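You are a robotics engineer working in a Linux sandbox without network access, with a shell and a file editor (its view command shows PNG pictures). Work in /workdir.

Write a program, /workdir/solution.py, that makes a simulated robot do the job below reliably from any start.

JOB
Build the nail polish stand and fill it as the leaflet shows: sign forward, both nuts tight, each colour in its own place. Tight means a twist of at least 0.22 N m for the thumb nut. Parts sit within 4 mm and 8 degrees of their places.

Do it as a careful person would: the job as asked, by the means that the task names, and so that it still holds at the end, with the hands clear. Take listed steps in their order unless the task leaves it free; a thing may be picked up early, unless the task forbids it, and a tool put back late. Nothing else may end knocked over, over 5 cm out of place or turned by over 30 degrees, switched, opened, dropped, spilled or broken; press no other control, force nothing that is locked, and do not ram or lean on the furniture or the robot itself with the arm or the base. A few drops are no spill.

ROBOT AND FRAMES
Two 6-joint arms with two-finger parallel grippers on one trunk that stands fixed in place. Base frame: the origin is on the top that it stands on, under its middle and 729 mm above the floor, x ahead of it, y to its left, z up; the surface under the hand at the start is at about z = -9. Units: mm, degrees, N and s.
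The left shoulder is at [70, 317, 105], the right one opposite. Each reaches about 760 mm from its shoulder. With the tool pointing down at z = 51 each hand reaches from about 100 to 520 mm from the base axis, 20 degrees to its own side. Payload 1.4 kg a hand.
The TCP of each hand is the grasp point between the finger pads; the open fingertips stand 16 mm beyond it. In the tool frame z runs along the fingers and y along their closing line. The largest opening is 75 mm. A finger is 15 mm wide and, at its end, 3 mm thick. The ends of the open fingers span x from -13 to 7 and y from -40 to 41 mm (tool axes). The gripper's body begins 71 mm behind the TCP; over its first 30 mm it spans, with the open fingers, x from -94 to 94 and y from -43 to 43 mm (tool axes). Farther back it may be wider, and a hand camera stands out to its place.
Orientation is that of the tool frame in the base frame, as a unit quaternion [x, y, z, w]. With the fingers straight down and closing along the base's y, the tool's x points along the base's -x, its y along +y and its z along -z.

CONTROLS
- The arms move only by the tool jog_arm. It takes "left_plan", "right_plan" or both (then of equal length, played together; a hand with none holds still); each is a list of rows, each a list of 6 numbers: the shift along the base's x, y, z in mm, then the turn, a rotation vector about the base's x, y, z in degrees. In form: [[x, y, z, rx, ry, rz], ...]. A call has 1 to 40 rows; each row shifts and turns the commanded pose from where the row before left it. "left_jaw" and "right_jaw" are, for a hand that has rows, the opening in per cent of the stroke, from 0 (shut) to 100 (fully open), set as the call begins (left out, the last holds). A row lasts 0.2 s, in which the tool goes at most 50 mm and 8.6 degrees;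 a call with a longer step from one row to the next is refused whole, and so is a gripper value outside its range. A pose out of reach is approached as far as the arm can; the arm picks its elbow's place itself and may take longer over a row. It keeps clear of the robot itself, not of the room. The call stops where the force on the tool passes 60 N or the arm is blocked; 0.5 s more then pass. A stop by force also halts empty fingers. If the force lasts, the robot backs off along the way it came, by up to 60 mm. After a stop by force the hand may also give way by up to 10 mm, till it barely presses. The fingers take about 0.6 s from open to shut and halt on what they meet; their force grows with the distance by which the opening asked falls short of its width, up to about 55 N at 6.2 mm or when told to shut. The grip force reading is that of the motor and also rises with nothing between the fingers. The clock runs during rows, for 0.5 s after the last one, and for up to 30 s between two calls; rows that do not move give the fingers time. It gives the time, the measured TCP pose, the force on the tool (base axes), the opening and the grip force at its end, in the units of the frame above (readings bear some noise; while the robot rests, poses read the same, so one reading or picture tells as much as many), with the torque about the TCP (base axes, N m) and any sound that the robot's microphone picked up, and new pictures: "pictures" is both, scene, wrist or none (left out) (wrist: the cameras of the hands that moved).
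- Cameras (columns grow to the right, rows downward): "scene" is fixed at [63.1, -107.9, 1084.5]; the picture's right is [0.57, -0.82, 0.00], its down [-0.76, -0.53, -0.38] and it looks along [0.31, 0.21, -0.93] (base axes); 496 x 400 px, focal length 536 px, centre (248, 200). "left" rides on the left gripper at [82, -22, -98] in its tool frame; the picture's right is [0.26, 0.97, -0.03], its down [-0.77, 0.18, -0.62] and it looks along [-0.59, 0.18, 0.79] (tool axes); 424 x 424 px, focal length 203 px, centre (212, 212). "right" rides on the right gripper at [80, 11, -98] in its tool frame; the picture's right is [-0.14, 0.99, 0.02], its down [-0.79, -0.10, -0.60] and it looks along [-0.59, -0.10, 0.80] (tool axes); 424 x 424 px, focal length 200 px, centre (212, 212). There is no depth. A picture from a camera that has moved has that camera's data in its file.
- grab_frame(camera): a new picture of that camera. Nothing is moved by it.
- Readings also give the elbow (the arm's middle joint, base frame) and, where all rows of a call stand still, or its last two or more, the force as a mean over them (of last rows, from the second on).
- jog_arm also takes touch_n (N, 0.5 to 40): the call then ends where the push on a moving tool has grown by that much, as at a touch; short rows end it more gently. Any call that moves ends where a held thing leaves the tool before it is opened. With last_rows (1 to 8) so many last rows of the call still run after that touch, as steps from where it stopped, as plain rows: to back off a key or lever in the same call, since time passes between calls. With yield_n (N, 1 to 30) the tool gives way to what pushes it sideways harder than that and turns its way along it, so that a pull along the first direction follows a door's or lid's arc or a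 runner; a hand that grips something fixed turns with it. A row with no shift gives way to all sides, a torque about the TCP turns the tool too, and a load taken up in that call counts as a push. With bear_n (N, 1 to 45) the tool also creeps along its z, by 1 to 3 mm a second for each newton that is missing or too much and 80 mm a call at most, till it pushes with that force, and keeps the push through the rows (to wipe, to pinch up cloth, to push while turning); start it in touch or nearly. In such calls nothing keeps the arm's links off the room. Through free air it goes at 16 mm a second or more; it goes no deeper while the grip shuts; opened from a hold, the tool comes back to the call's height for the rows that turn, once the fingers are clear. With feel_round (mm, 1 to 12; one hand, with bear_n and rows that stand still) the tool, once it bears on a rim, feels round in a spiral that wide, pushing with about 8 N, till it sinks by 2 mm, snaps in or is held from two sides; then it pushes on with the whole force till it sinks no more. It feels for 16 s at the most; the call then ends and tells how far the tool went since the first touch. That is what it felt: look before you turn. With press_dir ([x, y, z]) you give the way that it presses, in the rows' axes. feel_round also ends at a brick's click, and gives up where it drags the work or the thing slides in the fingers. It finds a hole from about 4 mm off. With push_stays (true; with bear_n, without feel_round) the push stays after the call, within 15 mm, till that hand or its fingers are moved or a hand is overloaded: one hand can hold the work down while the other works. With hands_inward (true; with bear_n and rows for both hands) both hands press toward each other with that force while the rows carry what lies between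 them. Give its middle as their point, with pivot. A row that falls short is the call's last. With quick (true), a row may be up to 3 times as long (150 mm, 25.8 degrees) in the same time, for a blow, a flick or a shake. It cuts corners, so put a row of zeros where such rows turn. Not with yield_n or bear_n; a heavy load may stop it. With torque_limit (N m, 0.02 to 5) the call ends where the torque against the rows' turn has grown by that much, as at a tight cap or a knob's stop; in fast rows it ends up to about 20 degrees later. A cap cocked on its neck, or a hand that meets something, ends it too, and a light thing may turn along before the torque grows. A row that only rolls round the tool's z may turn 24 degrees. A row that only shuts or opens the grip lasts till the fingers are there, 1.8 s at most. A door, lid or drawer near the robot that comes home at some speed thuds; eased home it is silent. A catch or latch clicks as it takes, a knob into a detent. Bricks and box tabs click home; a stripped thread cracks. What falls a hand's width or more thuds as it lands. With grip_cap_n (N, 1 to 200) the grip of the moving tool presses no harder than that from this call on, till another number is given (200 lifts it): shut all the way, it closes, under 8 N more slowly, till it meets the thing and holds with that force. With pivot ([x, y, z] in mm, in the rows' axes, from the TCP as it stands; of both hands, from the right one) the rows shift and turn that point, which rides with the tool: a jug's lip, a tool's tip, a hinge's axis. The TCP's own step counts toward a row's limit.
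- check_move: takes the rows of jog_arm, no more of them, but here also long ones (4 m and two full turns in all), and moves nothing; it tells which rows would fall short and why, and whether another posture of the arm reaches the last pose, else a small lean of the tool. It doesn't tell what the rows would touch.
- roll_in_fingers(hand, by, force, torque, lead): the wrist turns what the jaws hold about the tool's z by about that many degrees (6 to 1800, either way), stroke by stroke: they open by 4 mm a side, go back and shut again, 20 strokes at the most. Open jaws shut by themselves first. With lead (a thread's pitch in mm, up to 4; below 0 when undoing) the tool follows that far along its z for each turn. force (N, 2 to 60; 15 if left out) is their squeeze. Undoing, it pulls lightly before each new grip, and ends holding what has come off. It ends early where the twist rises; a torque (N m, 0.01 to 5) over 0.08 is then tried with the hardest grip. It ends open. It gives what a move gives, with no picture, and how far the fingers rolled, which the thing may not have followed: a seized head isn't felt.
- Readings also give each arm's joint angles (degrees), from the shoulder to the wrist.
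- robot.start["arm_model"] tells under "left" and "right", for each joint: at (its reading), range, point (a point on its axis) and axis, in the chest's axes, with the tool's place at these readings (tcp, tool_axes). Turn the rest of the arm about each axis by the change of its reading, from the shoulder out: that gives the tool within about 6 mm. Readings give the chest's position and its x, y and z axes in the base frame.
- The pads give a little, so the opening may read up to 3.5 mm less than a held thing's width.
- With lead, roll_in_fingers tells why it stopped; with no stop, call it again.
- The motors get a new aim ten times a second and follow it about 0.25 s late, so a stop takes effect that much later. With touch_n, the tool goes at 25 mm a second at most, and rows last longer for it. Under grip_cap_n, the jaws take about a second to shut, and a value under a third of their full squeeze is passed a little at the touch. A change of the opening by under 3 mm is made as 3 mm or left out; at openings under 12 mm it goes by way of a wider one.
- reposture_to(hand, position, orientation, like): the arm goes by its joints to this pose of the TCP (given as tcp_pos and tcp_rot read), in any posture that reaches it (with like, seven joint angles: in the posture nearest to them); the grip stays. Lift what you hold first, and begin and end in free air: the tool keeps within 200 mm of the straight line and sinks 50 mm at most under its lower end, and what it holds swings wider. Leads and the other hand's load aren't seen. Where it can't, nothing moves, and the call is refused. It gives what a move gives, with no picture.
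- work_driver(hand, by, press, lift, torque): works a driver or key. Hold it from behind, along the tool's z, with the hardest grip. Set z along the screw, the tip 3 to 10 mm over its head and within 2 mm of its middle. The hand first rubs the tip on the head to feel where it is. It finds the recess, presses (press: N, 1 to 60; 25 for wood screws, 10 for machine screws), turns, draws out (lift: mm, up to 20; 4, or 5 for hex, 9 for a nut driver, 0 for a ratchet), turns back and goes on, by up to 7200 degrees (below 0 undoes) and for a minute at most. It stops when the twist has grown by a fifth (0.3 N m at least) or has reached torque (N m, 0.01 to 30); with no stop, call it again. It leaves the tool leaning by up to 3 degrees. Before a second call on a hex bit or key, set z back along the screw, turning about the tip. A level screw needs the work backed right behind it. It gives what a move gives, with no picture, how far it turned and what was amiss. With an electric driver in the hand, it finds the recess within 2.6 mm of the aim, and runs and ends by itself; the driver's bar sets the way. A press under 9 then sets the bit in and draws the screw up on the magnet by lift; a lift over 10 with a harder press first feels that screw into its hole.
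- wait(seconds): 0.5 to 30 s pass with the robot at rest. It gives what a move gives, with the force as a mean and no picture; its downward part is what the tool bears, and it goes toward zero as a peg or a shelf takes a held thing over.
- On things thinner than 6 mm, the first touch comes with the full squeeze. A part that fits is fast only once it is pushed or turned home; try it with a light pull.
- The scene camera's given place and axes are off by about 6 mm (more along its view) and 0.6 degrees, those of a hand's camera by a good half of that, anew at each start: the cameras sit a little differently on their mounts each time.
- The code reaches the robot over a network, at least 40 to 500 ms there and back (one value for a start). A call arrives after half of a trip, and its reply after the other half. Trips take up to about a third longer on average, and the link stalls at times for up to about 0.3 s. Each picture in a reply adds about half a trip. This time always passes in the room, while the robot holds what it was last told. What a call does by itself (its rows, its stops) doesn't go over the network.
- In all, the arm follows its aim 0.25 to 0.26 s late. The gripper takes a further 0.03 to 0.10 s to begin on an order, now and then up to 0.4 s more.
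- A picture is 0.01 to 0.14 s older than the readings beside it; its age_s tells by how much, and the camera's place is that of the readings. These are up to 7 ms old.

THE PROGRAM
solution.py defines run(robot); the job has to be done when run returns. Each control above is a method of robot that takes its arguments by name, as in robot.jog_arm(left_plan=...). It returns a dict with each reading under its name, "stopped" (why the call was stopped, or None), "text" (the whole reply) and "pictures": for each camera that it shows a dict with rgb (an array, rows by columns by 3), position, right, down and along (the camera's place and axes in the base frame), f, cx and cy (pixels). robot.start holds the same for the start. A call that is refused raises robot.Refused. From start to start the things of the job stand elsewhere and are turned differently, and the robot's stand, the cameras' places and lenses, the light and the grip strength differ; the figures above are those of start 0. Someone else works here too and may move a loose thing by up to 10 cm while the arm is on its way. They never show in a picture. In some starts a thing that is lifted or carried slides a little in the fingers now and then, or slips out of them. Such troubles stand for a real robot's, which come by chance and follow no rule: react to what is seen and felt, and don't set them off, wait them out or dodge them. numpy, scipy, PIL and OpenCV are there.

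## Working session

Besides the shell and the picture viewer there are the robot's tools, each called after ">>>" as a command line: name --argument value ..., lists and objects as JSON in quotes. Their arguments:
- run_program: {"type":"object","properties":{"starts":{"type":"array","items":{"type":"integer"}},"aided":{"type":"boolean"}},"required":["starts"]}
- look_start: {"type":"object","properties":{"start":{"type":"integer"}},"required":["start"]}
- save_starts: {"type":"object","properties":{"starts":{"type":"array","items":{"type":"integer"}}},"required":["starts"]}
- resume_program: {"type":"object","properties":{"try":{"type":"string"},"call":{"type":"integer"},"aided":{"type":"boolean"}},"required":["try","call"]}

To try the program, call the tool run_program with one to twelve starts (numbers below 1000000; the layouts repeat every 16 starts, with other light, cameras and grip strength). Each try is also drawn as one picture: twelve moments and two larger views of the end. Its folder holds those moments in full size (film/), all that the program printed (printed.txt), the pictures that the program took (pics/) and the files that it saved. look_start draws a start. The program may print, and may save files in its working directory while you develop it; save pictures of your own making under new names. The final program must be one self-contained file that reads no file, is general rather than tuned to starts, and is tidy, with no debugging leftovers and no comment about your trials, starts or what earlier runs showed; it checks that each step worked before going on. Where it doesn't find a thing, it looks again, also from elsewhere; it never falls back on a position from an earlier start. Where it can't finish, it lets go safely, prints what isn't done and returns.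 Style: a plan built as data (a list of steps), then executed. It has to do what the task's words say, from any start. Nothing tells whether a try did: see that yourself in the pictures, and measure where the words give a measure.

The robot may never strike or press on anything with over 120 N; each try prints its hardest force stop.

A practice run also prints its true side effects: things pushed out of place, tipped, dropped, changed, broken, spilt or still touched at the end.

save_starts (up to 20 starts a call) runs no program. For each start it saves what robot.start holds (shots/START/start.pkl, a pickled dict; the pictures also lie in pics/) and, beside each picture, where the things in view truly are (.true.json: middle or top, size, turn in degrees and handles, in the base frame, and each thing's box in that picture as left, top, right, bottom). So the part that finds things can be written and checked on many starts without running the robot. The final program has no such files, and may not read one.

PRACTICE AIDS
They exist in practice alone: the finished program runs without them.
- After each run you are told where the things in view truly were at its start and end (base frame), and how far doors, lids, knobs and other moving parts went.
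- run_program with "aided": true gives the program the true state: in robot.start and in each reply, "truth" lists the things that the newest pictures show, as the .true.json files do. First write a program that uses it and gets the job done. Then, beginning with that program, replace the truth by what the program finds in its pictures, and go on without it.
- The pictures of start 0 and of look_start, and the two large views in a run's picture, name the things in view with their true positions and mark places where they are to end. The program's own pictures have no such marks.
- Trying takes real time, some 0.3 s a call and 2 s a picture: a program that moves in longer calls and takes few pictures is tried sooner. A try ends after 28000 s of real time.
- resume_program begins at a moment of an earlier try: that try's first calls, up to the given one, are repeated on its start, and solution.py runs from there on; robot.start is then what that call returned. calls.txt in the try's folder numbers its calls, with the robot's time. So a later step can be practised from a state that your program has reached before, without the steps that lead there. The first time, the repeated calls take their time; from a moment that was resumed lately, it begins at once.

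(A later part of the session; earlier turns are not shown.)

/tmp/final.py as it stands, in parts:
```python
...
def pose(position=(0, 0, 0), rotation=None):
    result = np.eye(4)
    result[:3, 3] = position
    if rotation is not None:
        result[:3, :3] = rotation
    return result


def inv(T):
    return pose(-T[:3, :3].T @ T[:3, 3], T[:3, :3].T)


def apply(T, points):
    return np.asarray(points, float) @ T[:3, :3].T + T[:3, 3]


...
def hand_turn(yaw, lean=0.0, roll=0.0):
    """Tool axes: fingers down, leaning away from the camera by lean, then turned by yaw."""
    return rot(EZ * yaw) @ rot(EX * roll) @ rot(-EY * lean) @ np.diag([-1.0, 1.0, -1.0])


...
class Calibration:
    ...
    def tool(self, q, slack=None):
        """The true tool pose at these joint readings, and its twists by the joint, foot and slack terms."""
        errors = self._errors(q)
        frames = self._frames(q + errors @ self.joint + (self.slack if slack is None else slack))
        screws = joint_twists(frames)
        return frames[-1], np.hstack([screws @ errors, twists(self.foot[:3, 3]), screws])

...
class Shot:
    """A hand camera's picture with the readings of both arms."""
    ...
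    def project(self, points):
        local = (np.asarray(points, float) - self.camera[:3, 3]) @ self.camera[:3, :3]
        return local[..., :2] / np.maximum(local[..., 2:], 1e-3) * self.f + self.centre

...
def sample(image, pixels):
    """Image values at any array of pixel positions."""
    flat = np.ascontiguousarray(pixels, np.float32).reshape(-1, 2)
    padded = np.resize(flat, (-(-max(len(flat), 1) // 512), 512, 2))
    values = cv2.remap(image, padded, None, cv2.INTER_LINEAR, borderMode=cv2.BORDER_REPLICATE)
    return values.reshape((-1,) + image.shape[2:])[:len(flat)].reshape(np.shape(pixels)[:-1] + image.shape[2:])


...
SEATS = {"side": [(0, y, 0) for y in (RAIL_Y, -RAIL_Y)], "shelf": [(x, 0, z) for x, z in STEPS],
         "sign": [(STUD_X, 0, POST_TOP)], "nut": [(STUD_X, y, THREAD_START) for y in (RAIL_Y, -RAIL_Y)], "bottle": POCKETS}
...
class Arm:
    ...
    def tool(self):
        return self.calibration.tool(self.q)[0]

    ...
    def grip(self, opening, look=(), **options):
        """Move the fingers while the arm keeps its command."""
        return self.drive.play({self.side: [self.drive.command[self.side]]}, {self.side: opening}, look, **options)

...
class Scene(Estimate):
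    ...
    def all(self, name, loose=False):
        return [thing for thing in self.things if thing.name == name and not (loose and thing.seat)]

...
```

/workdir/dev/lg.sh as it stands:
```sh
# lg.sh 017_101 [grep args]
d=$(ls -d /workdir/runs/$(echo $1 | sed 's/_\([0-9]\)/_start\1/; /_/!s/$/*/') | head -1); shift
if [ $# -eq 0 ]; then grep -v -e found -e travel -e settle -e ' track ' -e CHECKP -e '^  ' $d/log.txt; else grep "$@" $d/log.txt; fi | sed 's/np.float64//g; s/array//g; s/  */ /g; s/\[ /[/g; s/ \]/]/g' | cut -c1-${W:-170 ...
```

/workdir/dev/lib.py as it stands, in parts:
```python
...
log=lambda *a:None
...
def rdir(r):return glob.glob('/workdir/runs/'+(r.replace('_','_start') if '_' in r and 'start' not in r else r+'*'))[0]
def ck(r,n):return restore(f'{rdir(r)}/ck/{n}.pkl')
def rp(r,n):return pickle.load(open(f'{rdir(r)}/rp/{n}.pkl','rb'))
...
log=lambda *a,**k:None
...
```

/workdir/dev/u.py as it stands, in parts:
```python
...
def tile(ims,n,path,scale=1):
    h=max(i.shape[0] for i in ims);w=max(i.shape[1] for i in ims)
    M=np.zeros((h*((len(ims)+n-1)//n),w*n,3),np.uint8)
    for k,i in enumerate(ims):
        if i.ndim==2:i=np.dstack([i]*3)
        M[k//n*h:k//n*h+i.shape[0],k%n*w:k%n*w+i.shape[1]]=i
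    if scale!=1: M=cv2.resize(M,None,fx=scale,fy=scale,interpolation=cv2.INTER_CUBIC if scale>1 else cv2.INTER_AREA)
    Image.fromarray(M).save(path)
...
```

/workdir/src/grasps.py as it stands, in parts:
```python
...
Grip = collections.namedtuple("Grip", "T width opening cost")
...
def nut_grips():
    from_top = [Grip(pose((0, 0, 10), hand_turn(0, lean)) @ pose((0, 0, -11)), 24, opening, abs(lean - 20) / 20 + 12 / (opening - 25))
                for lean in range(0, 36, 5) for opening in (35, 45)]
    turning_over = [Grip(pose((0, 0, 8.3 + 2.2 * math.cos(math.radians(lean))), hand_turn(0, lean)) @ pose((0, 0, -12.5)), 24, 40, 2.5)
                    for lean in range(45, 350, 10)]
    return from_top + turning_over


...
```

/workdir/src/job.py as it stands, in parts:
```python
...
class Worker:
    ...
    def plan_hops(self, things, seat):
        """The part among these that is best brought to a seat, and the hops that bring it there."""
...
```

>>> run_program --starts '[240,241,244,246,247,248,249,250,251,252,253,254]'

```text
start 240: the program ran to its end; ended at 1701 s after 877 calls; force stops 0; side effects: none; picture: runs/039_start240/film.png
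truly, at the start (base frame, mm): stepped side middle [377.0, 259.0, 84.0], turned 12.0 degrees; stepped side middle [424.0, 255.0, 85.0], turned 6.0 degrees; polish shelf middle [303.0, -195.0, 18.0], turned 98.0 degrees; polish shelf middle [383.0, -162.0, 18.0], turned 95.0 degrees; polish shelf middle [473.0, -143.0, 18.0], turned -82.0 degrees; header sign middle [545.0, -130.0, 34.0], turned -89.0 degrees; display polish bottle middle [393.0, 384.0, 37.0], turned 37.0 degrees; display polish bottle middle [327.0, 475.0, 37.0], turned 44.0 degrees; display polish bottle middle [358.0, 523.0, 37.0], turned 131.0 degrees; display polish bottle middle [236.0, 484.0, 37.0], turned 154.0 degrees; display polish bottle middle [323.0, 433.0, 37.0], turned -95.0 degrees; display polish bottle middle [117.0, 440.0, 37.0], turned 28.0 degrees; display polish bottle middle [396.0, 479.0, 37.0], turned -54.0 degrees; display polish bottle middle [114.0, 395.0, 37.0], turned -89.0 degrees; display polish bottle middle [245.0, 559.0, 37.0], turned 115.0 degrees; display polish bottle middle [281.0, 419.0, 37.0], turned 127.0 degrees
truly, at the end (base frame, mm): stepped side middle [228.0, 342.0, 100.0], turned -78.0 degrees; stepped side middle [269.0, 146.0, 100.0], turned -78.0 degrees; polish shelf middle [196.0, 233.0, 50.0], turned 102.0 degrees; polish shelf middle [239.0, 242.0, 75.0], turned 102.0 degrees; polish shelf middle [283.0, 251.0, 100.0], turned -78.0 degrees; header sign middle [315.0, 257.0, 185.0], turned -78.0 degrees; display polish bottle middle [183.0, 299.0, 83.0], turned 73.0 degrees; display polish bottle middle [192.0, 256.0, 83.0], turned 24.0 degrees; display polish bottle middle [201.0, 212.0, 83.0], turned 114.0 degrees; display polish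 bottle middle [210.0, 168.0, 83.0], turned 130.0 degrees; display polish bottle middle [226.0, 308.0, 108.0], turned -92.0 degrees; display polish bottle middle [235.0, 265.0, 108.0], turned -60.0 degrees; display polish bottle middle [245.0, 220.0, 108.0], turned -52.0 degrees; display polish bottle middle [253.0, 175.0, 108.0], turned 120.0 degrees; display polish bottle middle [270.0, 317.0, 133.0], turned 69.0 degrees; display polish bottle middle [279.0, 273.0, 133.0], turned 175.0 degrees
A nut is tight at 0.45 N m.
A nut is tight at 0.47 N m.
The stand is built and filled.

start 241: the program ran to its end; ended at 2037 s after 924 calls; force stops 0; side effects: none; picture: runs/039_start241/film.png
truly, at the start (base frame, mm): stepped side middle [454.0, 74.0, 86.0], turned -3.0 degrees; stepped side middle [499.0, 85.0, 86.0], turned -1.0 degrees; polish shelf middle [280.0, -342.0, 19.0], turned 87.0 degrees; polish shelf middle [345.0, -339.0, 19.0], turned 85.0 degrees; polish shelf middle [420.0, -359.0, 19.0], turned -100.0 degrees; header sign middle [498.0, -334.0, 35.0], turned -92.0 degrees; display polish bottle middle [325.0, 376.0, 38.0], turned 25.0 degrees; display polish bottle middle [510.0, 189.0, 38.0], turned 59.0 degrees; display polish bottle middle [419.0, 401.0, 38.0], turned 88.0 degrees; display polish bottle middle [506.0, 398.0, 38.0], turned -159.0 degrees; display polish bottle middle [523.0, 327.0, 38.0], turned 104.0 degrees; display polish bottle middle [240.0, 385.0, 38.0], turned -114.0 degrees; display polish bottle middle [452.0, 221.0, 38.0], turned 69.0 degrees; display polish bottle middle [437.0, 331.0, 38.0], turned 110.0 degrees; display polish bottle middle [313.0, 326.0, 38.0], turned 169.0 degrees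; display polish bottle middle [424.0, 261.0, 38.0], turned 107.0 degrees
truly, at the end (base frame, mm): stepped side middle [323.0, 193.0, 102.0], turned -93.0 degrees; stepped side middle [313.0, -6.0, 102.0], turned -93.0 degrees; polish shelf middle [265.0, 97.0, 51.0], turned -93.0 degrees; polish shelf middle [308.0, 94.0, 76.0], turned -93.0 degrees; polish shelf middle [353.0, 91.0, 101.0], turned 87.0 degrees; header sign middle [385.0, 90.0, 187.0], turned -93.0 degrees; display polish bottle middle [269.0, 163.0, 84.0], turned 6.0 degrees; display polish bottle middle [266.0, 119.0, 84.0], turned 87.0 degrees; display polish bottle middle [263.0, 73.0, 84.0], turned 71.0 degrees; display polish bottle middle [260.0, 29.0, 84.0], turned -178.0 degrees; display polish bottle middle [313.0, 161.0, 109.0], turned 99.0 degrees; display polish bottle middle [309.0, 117.0, 109.0], turned -160.0 degrees; display polish bottle middle [306.0, 71.0, 109.0], turned 131.0 degrees; display polish bottle middle [305.0, 26.0, 109.0], turned 95.0 degrees; display polish bottle middle [357.0, 158.0, 134.0], turned 157.0 degrees; display polish bottle middle [354.0, 113.0, 134.0], turned 116.0 degrees
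A nut is tight at 0.42 N m.
A nut is tight at 0.39 N m.
The stand is built and filled.

start 244: the program ran to its end; ended at 1702 s after 913 calls; force stops 0; side effects: none; picture: runs/039_start244/film.png
truly, at the start (base frame, mm): stepped side middle [489.0, 43.0, 85.0], turned -12.0 degrees; stepped side middle [534.0, 53.0, 85.0], turned -7.0 degrees; polish shelf middle [271.0, -344.0, 19.0], turned 83.0 degrees; polish shelf middle [344.0, -353.0, 19.0], turned 83.0 degrees; polish shelf middle [421.0, -350.0, 19.0], turned 88.0 degrees; header sign middle [476.0, -392.0, 34.0], turned 85.0 degrees; display polish bottle middle [485.0, 181.0, 38.0], turned -102.0 degrees; display polish bottle middle [356.0, 398.0, 38.0], turned 111.0 degrees; display polish bottle middle [480.0, 338.0, 38.0], turned 117.0 degrees; display polish bottle middle [327.0, 312.0, 38.0], turned -161.0 degrees; display polish bottle middle [487.0, 380.0, 38.0], turned 25.0 degrees; display polish bottle middle [562.0, 261.0, 38.0], turned -157.0 degrees; display polish bottle middle [519.0, 159.0, 38.0], turned 104.0 degrees; display polish bottle middle [466.0, 274.0, 38.0], turned -105.0 degrees; display polish bottle middle [406.0, 242.0, 38.0], turned 33.0 degrees; display polish bottle middle [540.0, 196.0, 38.0], turned -137.0 degrees
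truly, at the end (base frame, mm): stepped side middle [350.0, 187.0, 101.0], turned -97.0 degrees; stepped side middle [325.0, -11.0, 101.0], turned -97.0 degrees; polish shelf middle [284.0, 94.0, 51.0], turned -97.0 degrees; polish shelf middle [328.0, 89.0, 76.0], turned -97.0 degrees; polish shelf middle [372.0, 83.0, 101.0], turned -97.0 degrees; header sign middle [405.0, 79.0, 186.0], turned -97.0 degrees; display polish bottle middle [293.0, 160.0, 84.0], turned -32.0 degrees; display polish bottle middle [287.0, 116.0, 84.0], turned 87.0 degrees; display polish bottle middle [281.0, 71.0, 84.0], turned 99.0 degrees; display polish bottle middle [275.0, 27.0, 84.0], turned -176.0 degrees; display polish bottle middle [336.0, 156.0, 109.0], turned 36.0 degrees; display polish bottle middle [330.0, 110.0, 109.0], turned -162.0 degrees; display polish bottle middle [324.0, 66.0, 109.0], turned 134.0 degrees; display polish bottle middle [319.0, 21.0, 109.0], turned -112.0 degrees; display polish bottle middle [380.0, 149.0, 134.0], turned 63.0 degrees; display polish bottle middle [375.0, 105.0, 134.0], turned -123.0 degrees
A nut is tight at 0.42 N m.
A nut is tight at 0.38 N m.
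The stand is built and filled.

start 246: the program ran to its end; ended at 1751 s after 911 calls; force stops 0; side effects: none; picture: runs/039_start246/film.png
truly, at the start (base frame, mm): stepped side middle [409.0, 164.0, 86.0], turned 5.0 degrees; stepped side middle [475.0, 170.0, 86.0], turned 5.0 degrees; polish shelf middle [295.0, -288.0, 19.0], turned 104.0 degrees; polish shelf middle [369.0, -267.0, 19.0], turned 95.0 degrees; polish shelf middle [445.0, -274.0, 19.0], turned 88.0 degrees; header sign middle [503.0, -283.0, 35.0], turned 85.0 degrees; display polish bottle middle [435.0, 480.0, 38.0], turned -116.0 degrees; display polish bottle middle [447.0, 397.0, 38.0], turned -122.0 degrees; display polish bottle middle [253.0, 410.0, 38.0], turned -98.0 degrees; display polish bottle middle [181.0, 334.0, 38.0], turned -96.0 degrees; display polish bottle middle [403.0, 286.0, 38.0], turned 113.0 degrees; display polish bottle middle [374.0, 487.0, 38.0], turned -142.0 degrees; display polish bottle middle [434.0, 344.0, 38.0], turned 162.0 degrees; display polish bottle middle [340.0, 324.0, 38.0], turned 46.0 degrees; display polish bottle middle [166.0, 472.0, 38.0], turned 122.0 degrees; display polish bottle middle [337.0, 401.0, 38.0], turned -56.0 degrees
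truly, at the end (base frame, mm): stepped side middle [262.0, 263.0, 102.0], turned -85.0 degrees; stepped side middle [280.0, 63.0, 102.0], turned -85.0 degrees; polish shelf middle [218.0, 159.0, 51.0], turned -85.0 degrees; polish shelf middle [262.0, 162.0, 76.0], turned 95.0 degrees; polish shelf middle [307.0, 166.0, 101.0], turned -85.0 degrees; header sign middle [337.0, 169.0, 187.0], turned -85.0 degrees; display polish bottle middle [213.0, 225.0, 84.0], turned -136.0 degrees; display polish bottle middle [216.0, 182.0, 84.0], turned -136.0 degrees; display polish bottle middle [219.0, 137.0, 84.0], turned -126.0 degrees; display polish bottle middle [223.0, 92.0, 84.0], turned -145.0 degrees; display polish bottle middle [257.0, 229.0, 109.0], turned -180.0 degrees; display polish bottle middle [261.0, 184.0, 109.0], turned -170.0 degrees; display polish bottle middle [265.0, 139.0, 109.0], turned 159.0 degrees; display polish bottle middle [269.0, 94.0, 109.0], turned 122.0 degrees; display polish bottle middle [301.0, 233.0, 134.0], turned 17.0 degrees; display polish bottle middle [305.0, 188.0, 134.0], turned -72.0 degrees
A nut is tight at 0.38 N m.
A nut is tight at 0.49 N m.
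The stand is built and filled.

start 247: the program ran to its end; ended at 1826 s after 912 calls; force stops 0; side effects: none; picture: runs/039_start247/film.png
truly, at the start (base frame, mm): stepped side middle [423.0, 140.0, 93.0], turned -5.0 degrees; stepped side middle [470.0, 154.0, 93.0], turned -7.0 degrees; polish shelf middle [226.0, -282.0, 27.0], turned 77.0 degrees; polish shelf middle [302.0, -294.0, 27.0], turned 84.0 degrees; polish shelf middle [381.0, -293.0, 27.0], turned 86.0 degrees; header sign middle [450.0, -272.0, 42.0], turned 78.0 degrees; display polish bottle middle [345.0, 392.0, 46.0], turned 16.0 degrees; display polish bottle middle [245.0, 492.0, 46.0], turned 138.0 degrees; display polish bottle middle [353.0, 334.0, 46.0], turned -81.0 degrees; display polish bottle middle [482.0, 464.0, 46.0], turned 150.0 degrees; display polish bottle middle [250.0, 398.0, 46.0], turned -115.0 degrees; display polish bottle middle [442.0, 240.0, 46.0], turned 179.0 degrees; display polish bottle middle [503.0, 328.0, 46.0], turned -134.0 degrees; display polish bottle middle [273.0, 455.0, 46.0], turned 72.0 degrees; display polish bottle middle [430.0, 448.0, 46.0], turned -86.0 degrees; display polish bottle middle [381.0, 435.0, 46.0], turned -146.0 degrees
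truly, at the end (base frame, mm): stepped side middle [297.0, 265.0, 109.0], turned -95.0 degrees; stepped side middle [279.0, 65.0, 109.0], turned -95.0 degrees; polish shelf middle [279.0, 165.0, 84.0], turned 85.0 degrees; polish shelf middle [235.0, 170.0, 59.0], turned 85.0 degrees; polish shelf middle [323.0, 161.0, 109.0], turned 84.0 degrees; header sign middle [355.0, 159.0, 194.0], turned -95.0 degrees; display polish bottle middle [242.0, 237.0, 92.0], turned -9.0 degrees; display polish bottle middle [238.0, 192.0, 92.0], turned 82.0 degrees; display polish bottle middle [233.0, 146.0, 92.0], turned -83.0 degrees; display polish bottle middle [230.0, 103.0, 92.0], turned 130.0 degrees; display polish bottle middle [286.0, 232.0, 117.0], turned -165.0 degrees; display polish bottle middle [281.0, 187.0, 117.0], turned -116.0 degrees; display polish bottle middle [277.0, 142.0, 117.0], turned -138.0 degrees; display polish bottle middle [272.0, 97.0, 117.0], turned 31.0 degrees; display polish bottle middle [330.0, 228.0, 142.0], turned -89.0 degrees; display polish bottle middle [326.0, 183.0, 142.0], turned -177.0 degrees
A nut is tight at 0.38 N m.
A nut is tight at 0.40 N m.
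The stand is built and filled.

start 248: the program ran to its end; ended at 1910 s after 907 calls; force stops 0; side effects: none; picture: runs/039_start248/film.png
truly, at the start (base frame, mm): stepped side middle [421.0, 150.0, 85.0], turned -1.0 degrees; stepped side middle [483.0, 149.0, 85.0], turned -1.0 degrees; polish shelf middle [237.0, -279.0, 19.0], turned 74.0 degrees; polish shelf middle [337.0, -274.0, 19.0], turned 89.0 degrees; polish shelf middle [394.0, -293.0, 19.0], turned 91.0 degrees; header sign middle [468.0, -285.0, 34.0], turned 80.0 degrees; display polish bottle middle [246.0, 488.0, 38.0], turned 130.0 degrees; display polish bottle middle [487.0, 393.0, 38.0], turned -66.0 degrees; display polish bottle middle [345.0, 313.0, 38.0], turned 124.0 degrees; display polish bottle middle [200.0, 422.0, 38.0], turned 64.0 degrees; display polish bottle middle [454.0, 287.0, 38.0], turned -163.0 degrees; display polish bottle middle [195.0, 491.0, 38.0], turned -39.0 degrees; display polish bottle middle [190.0, 361.0, 38.0], turned 54.0 degrees; display polish bottle middle [370.0, 380.0, 38.0], turned 12.0 degrees; display polish bottle middle [477.0, 462.0, 38.0], turned 137.0 degrees; display polish bottle middle [440.0, 360.0, 38.0], turned 10.0 degrees
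truly, at the end (base frame, mm): stepped side middle [286.0, 264.0, 101.0], turned -91.0 degrees; stepped side middle [283.0, 64.0, 101.0], turned -91.0 degrees; polish shelf middle [232.0, 165.0, 51.0], turned 89.0 degrees; polish shelf middle [320.0, 163.0, 101.0], turned 89.0 degrees; polish shelf middle [275.0, 164.0, 76.0], turned 89.0 degrees; header sign middle [351.0, 164.0, 186.0], turned -91.0 degrees; display polish bottle middle [234.0, 232.0, 84.0], turned 83.0 degrees; display polish bottle middle [232.0, 188.0, 84.0], turned -81.0 degrees; display polish bottle middle [232.0, 144.0, 84.0], turned -176.0 degrees; display polish bottle middle [231.0, 97.0, 84.0], turned -10.0 degrees; display polish bottle middle [277.0, 231.0, 109.0], turned -138.0 degrees; display polish bottle middle [275.0, 187.0, 109.0], turned -88.0 degrees; display polish bottle middle [276.0, 142.0, 109.0], turned -6.0 degrees; display polish bottle middle [275.0, 97.0, 109.0], turned -6.0 degrees; display polish bottle middle [321.0, 230.0, 134.0], turned 155.0 degrees; display polish bottle middle [321.0, 185.0, 134.0], turned -6.0 degrees
A nut is tight at 0.40 N m.
A nut is tight at 0.46 N m.
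The stand is built and filled.

start 249: the program ran to its end; ended at 1831 s after 940 calls; force stops 0; side effects: none; picture: runs/039_start249/film.png
truly, at the start (base frame, mm): stepped side middle [427.0, 223.0, 92.0], turned 5.0 degrees; stepped side middle [484.0, 228.0, 92.0], turned 5.0 degrees; polish shelf middle [298.0, -216.0, 26.0], turned 101.0 degrees; polish shelf middle [375.0, -213.0, 26.0], turned -81.0 degrees; polish shelf middle [445.0, -199.0, 26.0], turned 93.0 degrees; header sign middle [530.0, -198.0, 41.0], turned 81.0 degrees; display polish bottle middle [374.0, 377.0, 45.0], turned 177.0 degrees; display polish bottle middle [469.0, 383.0, 45.0], turned 143.0 degrees; display polish bottle middle [456.0, 556.0, 45.0], turned -24.0 degrees; display polish bottle middle [192.0, 607.0, 11.0], turned 1.0 degrees; display polish bottle middle [394.0, 428.0, 45.0], turned -166.0 degrees; display polish bottle middle [259.0, 417.0, 45.0], turned 139.0 degrees; display polish bottle middle [203.0, 433.0, 45.0], turned 175.0 degrees; display polish bottle middle [242.0, 469.0, 45.0], turned -57.0 degrees; display polish bottle middle [392.0, 531.0, 45.0], turned 116.0 degrees; display polish bottle middle [300.0, 525.0, 45.0], turned -15.0 degrees
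truly, at the end (base frame, mm): stepped side middle [281.0, 324.0, 108.0], turned -85.0 degrees; stepped side middle [297.0, 124.0, 108.0], turned -86.0 degrees; polish shelf middle [236.0, 220.0, 57.0], turned 94.0 degrees; polish shelf middle [324.0, 226.0, 107.0], turned -85.0 degrees; polish shelf middle [280.0, 223.0, 82.0], turned 95.0 degrees; header sign middle [356.0, 229.0, 193.0], turned -86.0 degrees; display polish bottle middle [230.0, 288.0, 90.0], turned -170.0 degrees; display polish bottle middle [235.0, 242.0, 90.0], turned 153.0 degrees; display polish bottle middle [238.0, 197.0, 90.0], turned -53.0 degrees; display polish bottle middle [240.0, 152.0, 90.0], turned 1.0 degrees; display polish bottle middle [275.0, 291.0, 115.0], turned -168.0 degrees; display polish bottle middle [279.0, 245.0, 115.0], turned 108.0 degrees; display polish bottle middle [282.0, 200.0, 115.0], turned 122.0 degrees; display polish bottle middle [285.0, 155.0, 115.0], turned -100.0 degrees; display polish bottle middle [319.0, 293.0, 140.0], turned 61.0 degrees; display polish bottle middle [323.0, 250.0, 140.0], turned -27.0 degrees
A nut is tight at 0.52 N m.
A nut is tight at 0.43 N m.
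The stand is built and filled.

start 250: the program ran to its end; ended at 1833 s after 951 calls; force stops 0; side effects: none; picture: runs/039_start250/film.png
truly, at the start (base frame, mm): stepped side middle [465.0, 76.0, 88.0], turned 0.0 degrees; stepped side middle [492.0, 93.0, 88.0], turned -4.0 degrees; polish shelf middle [276.0, -322.0, 22.0], turned 87.0 degrees; polish shelf middle [340.0, -327.0, 22.0], turned 87.0 degrees; polish shelf middle [408.0, -347.0, 22.0], turned 86.0 degrees; header sign middle [462.0, -345.0, 37.0], turned 87.0 degrees; display polish bottle middle [436.0, 205.0, 41.0], turned -27.0 degrees; display polish bottle middle [339.0, 283.0, 41.0], turned 15.0 degrees; display polish bottle middle [508.0, 341.0, 41.0], turned -57.0 degrees; display polish bottle middle [251.0, 313.0, 41.0], turned -75.0 degrees; display polish bottle middle [425.0, 286.0, 41.0], turned 165.0 degrees; display polish bottle middle [277.0, 517.0, 7.0], turned 177.0 degrees; display polish bottle middle [438.0, 359.0, 41.0], turned 173.0 degrees; display polish bottle middle [359.0, 421.0, 41.0], turned -173.0 degrees; display polish bottle middle [535.0, 509.0, 7.0], turned 179.0 degrees; display polish bottle middle [361.0, 354.0, 41.0], turned 13.0 degrees
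truly, at the end (base frame, mm): stepped side middle [318.0, 213.0, 104.0], turned -93.0 degrees; stepped side middle [308.0, 13.0, 104.0], turned -93.0 degrees; polish shelf middle [304.0, 113.0, 78.0], turned -93.0 degrees; polish shelf middle [260.0, 116.0, 53.0], turned -93.0 degrees; polish shelf middle [349.0, 112.0, 103.0], turned 87.0 degrees; header sign middle [380.0, 109.0, 189.0], turned -93.0 degrees; display polish bottle middle [263.0, 184.0, 86.0], turned 116.0 degrees; display polish bottle middle [262.0, 137.0, 86.0], turned 5.0 degrees; display polish bottle middle [258.0, 93.0, 86.0], turned -59.0 degrees; display polish bottle middle [256.0, 48.0, 86.0], turned -107.0 degrees; display polish bottle middle [307.0, 180.0, 111.0], turned 168.0 degrees; display polish bottle middle [305.0, 135.0, 111.0], turned 42.0 degrees; display polish bottle middle [303.0, 91.0, 111.0], turned 156.0 degrees; display polish bottle middle [300.0, 45.0, 111.0], turned 163.0 degrees; display polish bottle middle [353.0, 180.0, 136.0], turned 121.0 degrees; display polish bottle middle [350.0, 134.0, 136.0], turned 14.0 degrees
A nut is tight at 0.51 N m.
A nut is tight at 0.44 N m.
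The stand is built and filled.

start 251: the program ran to its end; ended at 1929 s after 981 calls; force stops 0; side effects: none; picture: runs/039_start251/film.png
truly, at the start (base frame, mm): stepped side middle [450.0, 72.0, 92.0], turned -12.0 degrees; stepped side middle [530.0, 80.0, 92.0], turned -11.0 degrees; polish shelf middle [249.0, -295.0, 26.0], turned 81.0 degrees; polish shelf middle [311.0, -310.0, 26.0], turned -103.0 degrees; polish shelf middle [382.0, -315.0, 26.0], turned -101.0 degrees; header sign middle [437.0, -344.0, 41.0], turned 80.0 degrees; display polish bottle middle [505.0, 253.0, 45.0], turned 123.0 degrees; display polish bottle middle [427.0, 311.0, 45.0], turned 138.0 degrees; display polish bottle middle [345.0, 365.0, 45.0], turned -39.0 degrees; display polish bottle middle [402.0, 405.0, 45.0], turned -41.0 degrees; display polish bottle middle [428.0, 370.0, 45.0], turned 106.0 degrees; display polish bottle middle [358.0, 459.0, 45.0], turned -117.0 degrees; display polish bottle middle [539.0, 202.0, 45.0], turned -29.0 degrees; display polish bottle middle [540.0, 344.0, 45.0], turned 105.0 degrees; display polish bottle middle [559.0, 420.0, 45.0], turned 106.0 degrees; display polish bottle middle [490.0, 336.0, 45.0], turned -65.0 degrees
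truly, at the end (base frame, mm): stepped side middle [357.0, 228.0, 108.0], turned -101.0 degrees; stepped side middle [318.0, 32.0, 108.0], turned -101.0 degrees; polish shelf middle [328.0, 132.0, 83.0], turned 79.0 degrees; polish shelf middle [285.0, 140.0, 58.0], turned -101.0 degrees; polish shelf middle [371.0, 123.0, 108.0], turned -101.0 degrees; header sign middle [404.0, 116.0, 193.0], turned -101.0 degrees; display polish bottle middle [299.0, 206.0, 91.0], turned 148.0 degrees; display polish bottle middle [290.0, 161.0, 91.0], turned 124.0 degrees; display polish bottle middle [281.0, 118.0, 91.0], turned -70.0 degrees; display polish bottle middle [272.0, 74.0, 91.0], turned -63.0 degrees; display polish bottle middle [342.0, 198.0, 116.0], turned 54.0 degrees; display polish bottle middle [332.0, 153.0, 116.0], turned -161.0 degrees; display polish bottle middle [325.0, 109.0, 116.0], turned 5.0 degrees; display polish bottle middle [317.0, 66.0, 116.0], turned 90.0 degrees; display polish bottle middle [385.0, 188.0, 141.0], turned 124.0 degrees; display polish bottle middle [376.0, 144.0, 141.0], turned -85.0 degrees
Trying to fit the left side: the side does not go in.
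A nut is tight at 0.46 N m.
A nut is tight at 0.46 N m.
The stand is built and filled.

start 252: the program ran to its end; ended at 1223 s after 485 calls; force stops 0; side effects: none; picture: runs/039_start252/film.png
truly, at the start (base frame, mm): stepped side middle [428.0, 129.0, 85.0], turned -3.0 degrees; stepped side middle [484.0, 103.0, 85.0], turned -9.0 degrees; polish shelf middle [282.0, -290.0, 18.0], turned 95.0 degrees; polish shelf middle [361.0, -310.0, 18.0], turned 97.0 degrees; polish shelf middle [434.0, -289.0, 18.0], turned 87.0 degrees; header sign middle [483.0, -298.0, 34.0], turned 84.0 degrees; display polish bottle middle [516.0, 358.0, 37.0], turned 106.0 degrees; display polish bottle middle [213.0, 305.0, 37.0], turned -154.0 degrees; display polish bottle middle [518.0, 277.0, 37.0], turned 117.0 degrees; display polish bottle middle [377.0, 346.0, 37.0], turned 86.0 degrees; display polish bottle middle [416.0, 303.0, 37.0], turned -82.0 degrees; display polish bottle middle [468.0, 294.0, 37.0], turned -25.0 degrees; display polish bottle middle [343.0, 429.0, 37.0], turned 168.0 degrees; display polish bottle middle [383.0, 450.0, 37.0], turned 160.0 degrees; display polish bottle middle [488.0, 242.0, 37.0], turned 82.0 degrees; display polish bottle middle [502.0, 450.0, 37.0], turned 3.0 degrees
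truly, at the end (base frame, mm): stepped side middle [313.0, 234.0, 101.0], turned -92.0 degrees; stepped side middle [305.0, 34.0, 101.0], turned -92.0 degrees; polish shelf middle [300.0, 135.0, 75.0], turned -92.0 degrees; polish shelf middle [256.0, 137.0, 50.0], turned -92.0 degrees; polish shelf middle [344.0, 132.0, 100.0], turned -92.0 degrees; header sign middle [376.0, 132.0, 186.0], turned -92.0 degrees; display polish bottle middle [516.0, 358.0, 37.0], turned 106.0 degrees; display polish bottle middle [213.0, 305.0, 37.0], turned -154.0 degrees; display polish bottle middle [518.0, 277.0, 37.0], turned 117.0 degrees; display polish bottle middle [377.0, 346.0, 37.0], turned 86.0 degrees; display polish bottle middle [416.0, 303.0, 37.0], turned -82.0 degrees; display polish bottle middle [468.0, 294.0, 37.0], turned -25.0 degrees; display polish bottle middle [342.0, 429.0, 37.0], turned 168.0 degrees; display polish bottle middle [383.0, 450.0, 37.0], turned 160.0 degrees; display polish bottle middle [488.0, 242.0, 37.0], turned 82.0 degrees; display polish bottle middle [502.0, 450.0, 37.0], turned 3.0 degrees
Trying to fit the left side: right hand would fall short: row 11 (row 11: the arm would meet the other arm; short by 3.0 mm and 0.0 degrees; no clear posture reaches the last pose from here; it does with the tool turned by [1.0, 15.0, -1.0] degrees about the base axes).
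Trying to put on the left nut: stopped in row 7 (left hand): the held thing left the tool; the commanded pose is now the measured one.
A nut is tight at 0.46 N m.
Trying to put on the right nut: no grip brings the nut to its place.
Trying to put on the right nut: no grip brings the nut to its place.
Trying to put on the right nut: no grip brings the nut to its place.
Trying to put on the right nut: no grip brings the nut to its place.
Trying to put on the right nut: no grip brings the nut to its place.
Trying to put on the right nut: no grip brings the nut to its place.
Trying to put on the right nut: no grip brings the nut to its place.
Trying to put on the right nut: no grip brings the nut to its place.
Trying to put on the right nut: no grip brings the nut to its place.
Trying to put on the right nut: no grip brings the nut to its place.
Trying to put on the right nut: no grip brings the nut to its place.
Trying to put on the right nut: no grip brings the nut to its place.
Not done: put on the right nut; tighten the right nut; fill pocket 1 of the back row.

start 253: the program ran to its end; ended at 2110 s after 1071 calls; force stops 0; side effects: none; picture: runs/039_start253/film.png
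truly, at the start (base frame, mm): stepped side middle [388.0, 262.0, 92.0], turned 14.0 degrees; stepped side middle [456.0, 280.0, 92.0], turned 14.0 degrees; polish shelf middle [343.0, -194.0, 26.0], turned 104.0 degrees; polish shelf middle [418.0, -169.0, 26.0], turned 104.0 degrees; polish shelf middle [479.0, -170.0, 26.0], turned 101.0 degrees; header sign middle [558.0, -151.0, 41.0], turned 90.0 degrees; display polish bottle middle [342.0, 449.0, 45.0], turned 128.0 degrees; display polish bottle middle [263.0, 501.0, 45.0], turned -147.0 degrees; display polish bottle middle [187.0, 492.0, 45.0], turned -34.0 degrees; display polish bottle middle [412.0, 375.0, 45.0], turned 147.0 degrees; display polish bottle middle [210.0, 421.0, 45.0], turned 54.0 degrees; display polish bottle middle [290.0, 657.0, 12.0], turned 16.0 degrees; display polish bottle middle [253.0, 417.0, 45.0], turned 69.0 degrees; display polish bottle middle [240.0, 558.0, 45.0], turned 20.0 degrees; display polish bottle middle [122.0, 395.0, 45.0], turned -65.0 degrees; display polish bottle middle [155.0, 540.0, 45.0], turned -176.0 degrees
truly, at the end (base frame, mm): stepped side middle [228.0, 337.0, 108.0], turned -76.0 degrees; stepped side middle [277.0, 144.0, 108.0], turned -76.0 degrees; polish shelf middle [201.0, 228.0, 58.0], turned 104.0 degrees; polish shelf middle [244.0, 238.0, 83.0], turned 104.0 degrees; polish shelf middle [287.0, 249.0, 108.0], turned 104.0 degrees; header sign middle [318.0, 257.0, 193.0], turned -75.0 degrees; display polish bottle middle [185.0, 292.0, 91.0], turned 129.0 degrees; display polish bottle middle [196.0, 250.0, 91.0], turned -174.0 degrees; display polish bottle middle [208.0, 206.0, 91.0], turned -8.0 degrees; display polish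 bottle middle [219.0, 163.0, 91.0], turned -78.0 degrees; display polish bottle middle [228.0, 304.0, 116.0], turned -169.0 degrees; display polish bottle middle [239.0, 260.0, 116.0], turned 5.0 degrees; display polish bottle middle [250.0, 218.0, 116.0], turned -124.0 degrees; display polish bottle middle [261.0, 174.0, 116.0], turned 59.0 degrees; display polish bottle middle [271.0, 314.0, 141.0], turned -12.0 degrees; display polish bottle middle [282.0, 271.0, 141.0], turned 168.0 degrees
A nut is tight at 0.38 N m.
A nut is tight at 0.42 N m.
Trying to fill pocket 2 of the back row: a bottle is not where it was.
The stand is built and filled.

start 254: the program ran to its end; ended at 2145 s after 1089 calls; force stops 0; side effects: none; picture: runs/039_start254/film.png
truly, at the start (base frame, mm): stepped side middle [383.0, 256.0, 90.0], turned 12.0 degrees; stepped side middle [444.0, 269.0, 90.0], turned 12.0 degrees; polish shelf middle [334.0, -200.0, 24.0], turned 109.0 degrees; polish shelf middle [391.0, -158.0, 24.0], turned 107.0 degrees; polish shelf middle [467.0, -160.0, 24.0], turned 102.0 degrees; header sign middle [526.0, -157.0, 39.0], turned -79.0 degrees; display polish bottle middle [416.0, 371.0, 43.0], turned 158.0 degrees; display polish bottle middle [356.0, 376.0, 43.0], turned 100.0 degrees; display polish bottle middle [309.0, 423.0, 43.0], turned 127.0 degrees; display polish bottle middle [228.0, 488.0, 43.0], turned -164.0 degrees; display polish bottle middle [130.0, 535.0, 43.0], turned -101.0 degrees; display polish bottle middle [351.0, 575.0, 43.0], turned 91.0 degrees; display polish bottle middle [296.0, 558.0, 43.0], turned 42.0 degrees; display polish bottle middle [171.0, 534.0, 43.0], turned 102.0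 degrees; display polish bottle middle [196.0, 398.0, 43.0], turned 76.0 degrees; display polish bottle middle [231.0, 436.0, 43.0], turned 17.0 degrees
truly, at the end (base frame, mm): stepped side middle [226.0, 338.0, 106.0], turned -78.0 degrees; stepped side middle [267.0, 142.0, 106.0], turned -78.0 degrees; polish shelf middle [195.0, 230.0, 56.0], turned 102.0 degrees; polish shelf middle [238.0, 238.0, 81.0], turned 102.0 degrees; polish shelf middle [282.0, 247.0, 106.0], turned 102.0 degrees; header sign middle [312.0, 254.0, 191.0], turned -78.0 degrees; display polish bottle middle [181.0, 296.0, 89.0], turned -159.0 degrees; display polish bottle middle [191.0, 252.0, 89.0], turned 169.0 degrees; display polish bottle middle [200.0, 207.0, 89.0], turned 147.0 degrees; display polish bottle middle [209.0, 164.0, 89.0], turned 162.0 degrees; display polish bottle middle [225.0, 305.0, 114.0], turned -164.0 degrees; display polish bottle middle [234.0, 259.0, 114.0], turned 61.0 degrees; display polish bottle middle [244.0, 217.0, 114.0], turned 2.0 degrees; display polish bottle middle [253.0, 173.0, 114.0], turned 56.0 degrees; display polish bottle middle [269.0, 313.0, 139.0], turned 106.0 degrees; display polish bottle middle [278.0, 268.0, 139.0], turned 23.0 degrees
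Trying to fit the sign: the sign slipped in the fingers.
Trying to fit the sign: the sign slipped in the fingers.
A nut is tight at 0.42 N m.
Trying to put on the right nut: stopped in row 5 (left hand): the held thing left the tool; the commanded pose is now the measured one.
A nut is tight at 0.45 N m.
The stand is built and filled.
```

```bash
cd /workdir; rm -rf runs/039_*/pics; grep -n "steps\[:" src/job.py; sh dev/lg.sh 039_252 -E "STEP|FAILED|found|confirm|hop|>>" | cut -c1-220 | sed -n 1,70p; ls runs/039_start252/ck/
```

```text
614:    steps = steps[:3]  # DEV
0 0 STEP find the parts
26 57 found side [119.29 -1.4 -16.25] [-0.02 0.02 89.74]
26 57 found side [176.13 -24.73 -16.58] [-0.02 0.05 82.81]
26 57 found sign [190.81 -426.78 -5.48] [-0.08 0.05 -3.75]
26 57 found shelf [142.16 -419.32 -5.64] [-0.05 -0.71 -0.92]
26 57 found shelf [69.02 -443.36 -5.82] [-0.13 -0.43 8.95]
26 57 found shelf [-11.24 -426.4 -5.49] [-0.17 0.06 7.14]
26 57 found nut [133.41 -205.95 -16.15] [-0.47 -0.43 0.03]
26 57 found nut [55.34 -159.12 -15.73] [-0. 0.03 0.01]
26 57 found bottle [61.95 318.04 -16.89] [0.19 -1.07 -1.36]
26 57 found bottle [22.36 296.18 -17.1] [0.3 -0.9 -0.44]
26 57 found bottle [100. 172.49 -17.1] [0.02 -0.45 0.76]
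26 57 found bottle [-15.66 228.66 -17.24] [0.31 0.3 -0.77]
26 57 found bottle [60.56 213.55 -17.57] [-0.5 -1.17 -2.3]
26 57 found bottle [174. 114.16 -16.55] [-0.08 -0.08 -0.4]
26 57 found bottle [171.95 276.61 -16.65] [-0.17 -0.73 2.6]
26 57 found bottle [181.62 323.51 -17.86] [0.19 -1.36 -3.46]
26 57 found bottle [199.54 231. -17.85] [-0.49 -1.74 -0.16]
26 57 found bottle [151.67 164.26 -16.87] [-1.6 -0.2 -0.19]
26 57 found bottle [-103.24 166.12 -17.08] [-0.08 0.06 -2.81]
26 57 found bottle [203.42 150.49 -16.41] [-0.15 -1.27 -1.25]
26 57 STEP fit the left side
26 57 hops [('right', (3.9), ([6., 0., 44.]), ([0.71, 0. , -0.71]), ([-0., -100., -0.])), ('left', (2.8), ([22., 0., 50.]), ([0.64, 0. , -0.77]), ([0., 100., 0.]))]
49 135 >> CHECK right hand would fall short: row 11 (row 11: the arm would meet the other arm; short by 3.0 mm and 0.0 degrees; no clear posture reaches the last pose fro
49 135 FAILED right hand would fall short: row 11 (row 11: the arm would meet the other arm; short by 3.0 mm and 0.0 degrees; no clear posture reaches the last pose from 
49 135 STEP fit the left side
53 148 hops [('left', (2.8), ([22., 0., 50.]), ([0.64, 0. , -0.77]), ([-0., 100., 0.]))]
78 200 STEP fit the right side
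78 200 hops [('right', (4.0), ([6., 0., 44.]), ([0.77, 0. , -0.64]), ([0., -100., -0.]))]
104 260 STEP read the colours from the leaflet
112 284 STEP fit the front shelf
112 284 hops [('right', (3.4), ([0., 0., 11.]), ([0. , 0.34, -0.94]), ([-53., 0., 26.]))]
134 340 STEP fit the middle shelf
134 340 hops [('right', (4.0), ([0., 0., 11.]), ([0. , 0.42, -0.91]), ([-9., 0., 51.]))]
155 395 STEP fit the back shelf
155 395 hops [('right', (9.9), ([0., -45., 11.]), ([0. , 0.42, -0.91]), ([35., 0., 76.]))]
182 465 STEP fit the sign
182 465 hops [('right', (3.4), ([0., 0., 29.]), ([0., 0., -1.]), ([-8.45, -407.89, -6.28])), ('right', (4.9), ([0., -25., 29.]), ([0. , 0.77, -0.64]), ([67., 0., 146.]))]
223 554 STEP check that the sign faces forward
227 562 STEP put on the left nut
227 562 hops [('left', (3.5), ([-4.65, 0. , 19.97]), ([0.42, 0. , -0.91]), ([67., 100., 157.]))]
238 585 >> stopped in row 7 (left hand): the held thing left the tool; the commanded pose is now the measured one
238 585 FAILED stopped in row 7 (left hand): the held thing left the tool; the commanded pose is now the measured one 
238 585 STEP put on the left nut
258 646 found nut [116.58 -93.17 -3.71] [-0.17 0.98 0.03] 0.70
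258 646 hops [('left', (6.8), ([7.17, 0. , 20.34]), ([-0.57, 0. , -0.82]), ([67., 100., 157.]))]
284 728 STEP tighten the left nut
449 1060 STEP put on the right nut
449 1060 FAILED no grip brings the nut to its place 
449 1060 STEP put on the right nut
453 1088 FAILED no grip brings the nut to its place 
453 1088 STEP put on the right nut
469 1151 FAILED no grip brings the nut to its place 
469 1151 STEP put on the right nut
469 1151 FAILED no grip brings the nut to its place 
469 1151 STEP put on the right nut
469 1151 FAILED no grip brings the nut to its place 
469 1151 STEP put on the right nut
485 1223 FAILED no grip brings the nut to its place 
485 1223 STEP put on the right nut
485 1223 FAILED no grip brings the nut to its place 
485 1223 STEP put on the right nut
485 1223 FAILED no grip brings the nut to its place 
485 1223 STEP put on the right nut
485 1223 FAILED no grip brings the nut to its place 
485 1223 STEP put on the right nut
485 1223 FAILED no grip brings the nut to its place 
485 1223 STEP put on the right nut
485 1223 FAILED no grip brings the nut to its place 
485 1223 STEP put on the right nut
0.pkl
104.pkl
112.pkl
134.pkl
155.pkl
182.pkl
223.pkl
227.pkl
238.pkl
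26.pkl
284.pkl
449.pkl
453.pkl
469.pkl
485.pkl
49.pkl
78.pkl
```

View /workdir/runs/039_start252/film.png

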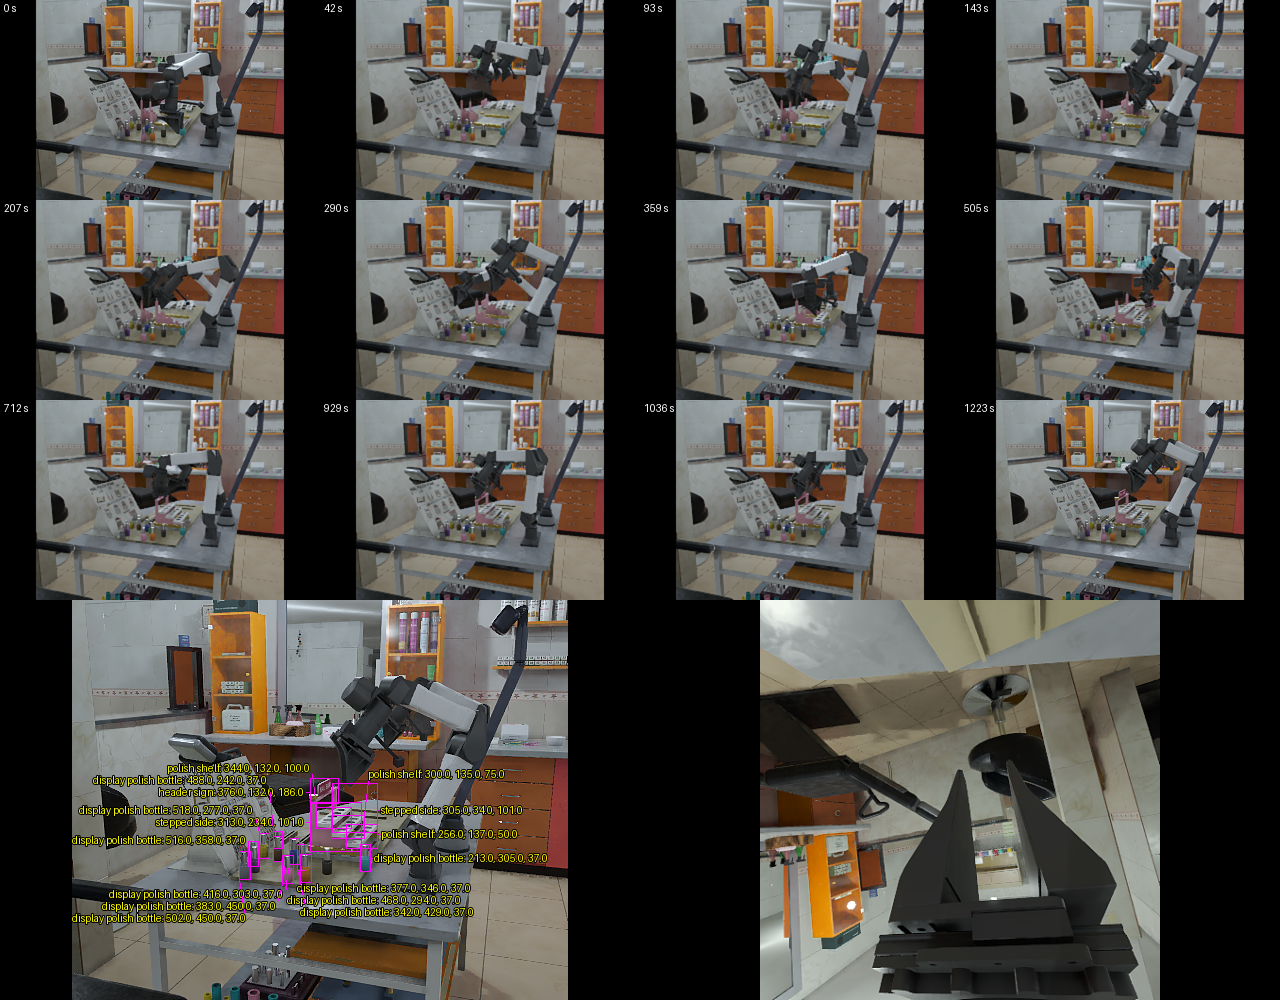

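```bash
cd /workdir/dev; cat d3.py; cat > n1.py <<'E'
from lib import *
r='039_252';w=ck(r,449)[0];E=w.scene;nut=E.all('nut',True)[0]
print((inv(E.bench)@nut.T).round(2))
w0=ck(r,238)[0];print('hand at drop',apply(inv(E.bench),w0.arms[0].tool[:3,3]).round(0))
w0=ck('039_254',[int(l.split()[0]) for l in open(rdir('039_254')+'/log.txt') if 'FAILED stopped' in l][0])[0];print('254 hand at drop',apply(inv(w0.scene.bench),w0.arms[0].tool[:3,3]).round(0))
ims=[]
for k in range(240,260):
    if os.path.exists(rdir(r)+'/rp/%d.pkl'%k):
        R=rp(r,k)
        for s in R['pictures']:
            v=Shot(R,s,E.calibration);c=v.project(nut.middle)
            A,B=np.meshgrid(np.linspace(70,-70,350),np.linspace(70,-70,350));ims.append(sample(v.rgb,c+np.dstack([A,B])))
tile(ims[-3:],3,'/workdir/v/a.png')
E
python n1.py; sh lg.sh 039_254 -E "found nut" 2>/dev/null || (cd ..; sh dev/lg.sh 039_254 -E "found nut")
```

```text
from lib import *
def oldck(E):
    if int(n[:3])>37:return
    for c in E.calibration.values():c.foot=shifted(c.foot,-WRIST_SHIFT*c.joint[3])
    m=np.mean([c.foot[:3,3]-ARM_FOOT[s] for s,c in E.calibration.items()],0);E.fixtures[2]=(MAST,pose(m))
def fm(h):
    G=h.grip.T;return '%s%.0f'%(h.arm.side[0].upper(),h.cost)
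for n in sys.argv[1:]:
    w,=ck(n,sorted(int(f[:-4]) for f in os.listdir(rdir(n)+'/ck'))[1]);E=w.scene;o=str(n);oldck(E);t0=time.process_time()
    for st in PLAN:
        if st.action is Worker.place:
            name,seat=st.arguments;c=E.all(name,True)
            if name=='bottle':c=c[:1]
            if not c:continue
            try:t,h=w.plan_hops(c,seat);o+=' '+name[:2]*(name!='bottle')+'>'.join(map(fm,h))
            except Failed:t=c[0];o+=' '+name[:2]+':NONE'
            t.T=E.on_stand(*seat);t.seat=seat
        if st.action is Worker.tighten:
            e,a,g,y=best_stroke(w.arms,E.on_stand(*seat[:2],153.5),w.arms[0].room([t]));o+='(%.1f%s%d,%d)'%(e,a.side[0],round(np.degrees(np.arccos(-g.T[2,2]))),y)
    print(o,'t%.0f'%(time.process_time()-t0),flush=True)
[[ -0.    -0.97  -0.22 116.82]
 [  0.01  -0.22   0.97 -92.53]
 [ -1.    -0.     0.01  -3.91]
 [  0.     0.     0.     1.  ]]
hand at drop [ 111. -113.  149.]
254 hand at drop [ 139. -134.  115.]
26 50 found nut [148.37 -134.89 -16.27] [-1.21 -0.11 0.06]
26 50 found nut [170.82 -262.33 -16.64] [-0.64 0.17 0.06]
560 1099 found nut [137.16 -133.54 -5.06] [-1. -0.02 -0.01] 0.81
```

View /workdir/v/a.png

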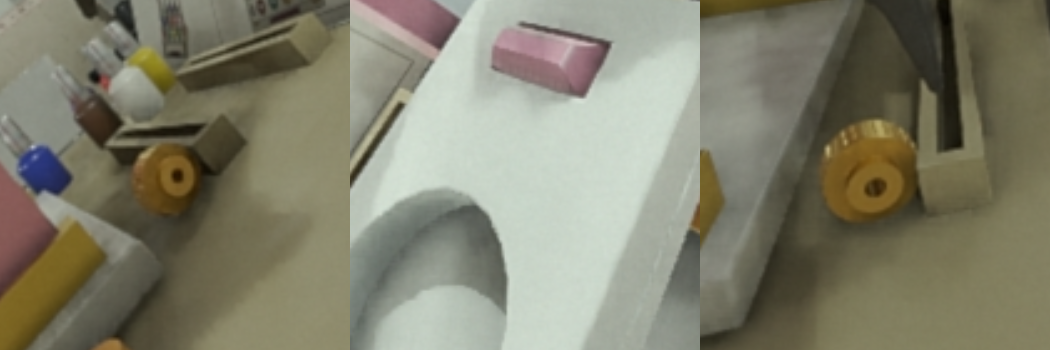

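```bash
cd /workdir/dev; cat ed.py; python - <<'E'
import re
p='/workdir/src/grasps.py';s=open(p).read()
a="    return from_top + turning_over\n"
b="""    by_faces = [Grip(pose((0, 0, 7), hand_turn(0, roll=roll)) @ pose((0, 0, -12)), 14, 28, 3) for roll in (-90, 90)]
    return from_top + turning_over + by_faces
"""
assert a in s;open(p,'w').write(s.replace(a,b))
E
cat > n2.py <<'E'
from lib import *
r='039_252';w=ck(r,449)[0];E=w.scene;nut=E.all('nut',True)[0];t0=time.time()
t,h=w.plan_hops([nut],SEATS['nut'][1])
for x in h:print(x.arm.side,round(x.cost,1),x.grip.width,(inv(E.bench)@x.goal)[:3,2:].T.round(1))
print(time.time()-t0)
E
python n2.py; nproc
```

```text
def P(f):return '/workdir/src/'+f+('' if f.endswith('.py') else '.py')
def sub(f,a,b):
    s=open(P(f)).read();assert s.count(a)==1,(f,a,s.count(a));open(P(f),'w').write(s.replace(a,b))
def between(f,a,b,new):
    s=open(P(f)).read();i=s.index(a);j=s.index(b,i) if b else len(s);open(P(f),'w').write(s[:i]+new+s[j:])
2Traceback (most recent call last):
  File "/workdir/dev/n2.py", line 3, in <module>
    t,h=w.plan_hops([nut],SEATS['nut'][1])
        ~~~~~~~~~~~^^^^^^^^^^^^^^^^^^^^^^^
  File "/workdir/src/job.py", line 208, in plan_hops
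    raise Failed("no grip brings the %s to its place" % things[0].name)
lib.Failed: no grip brings the nut to its place
```

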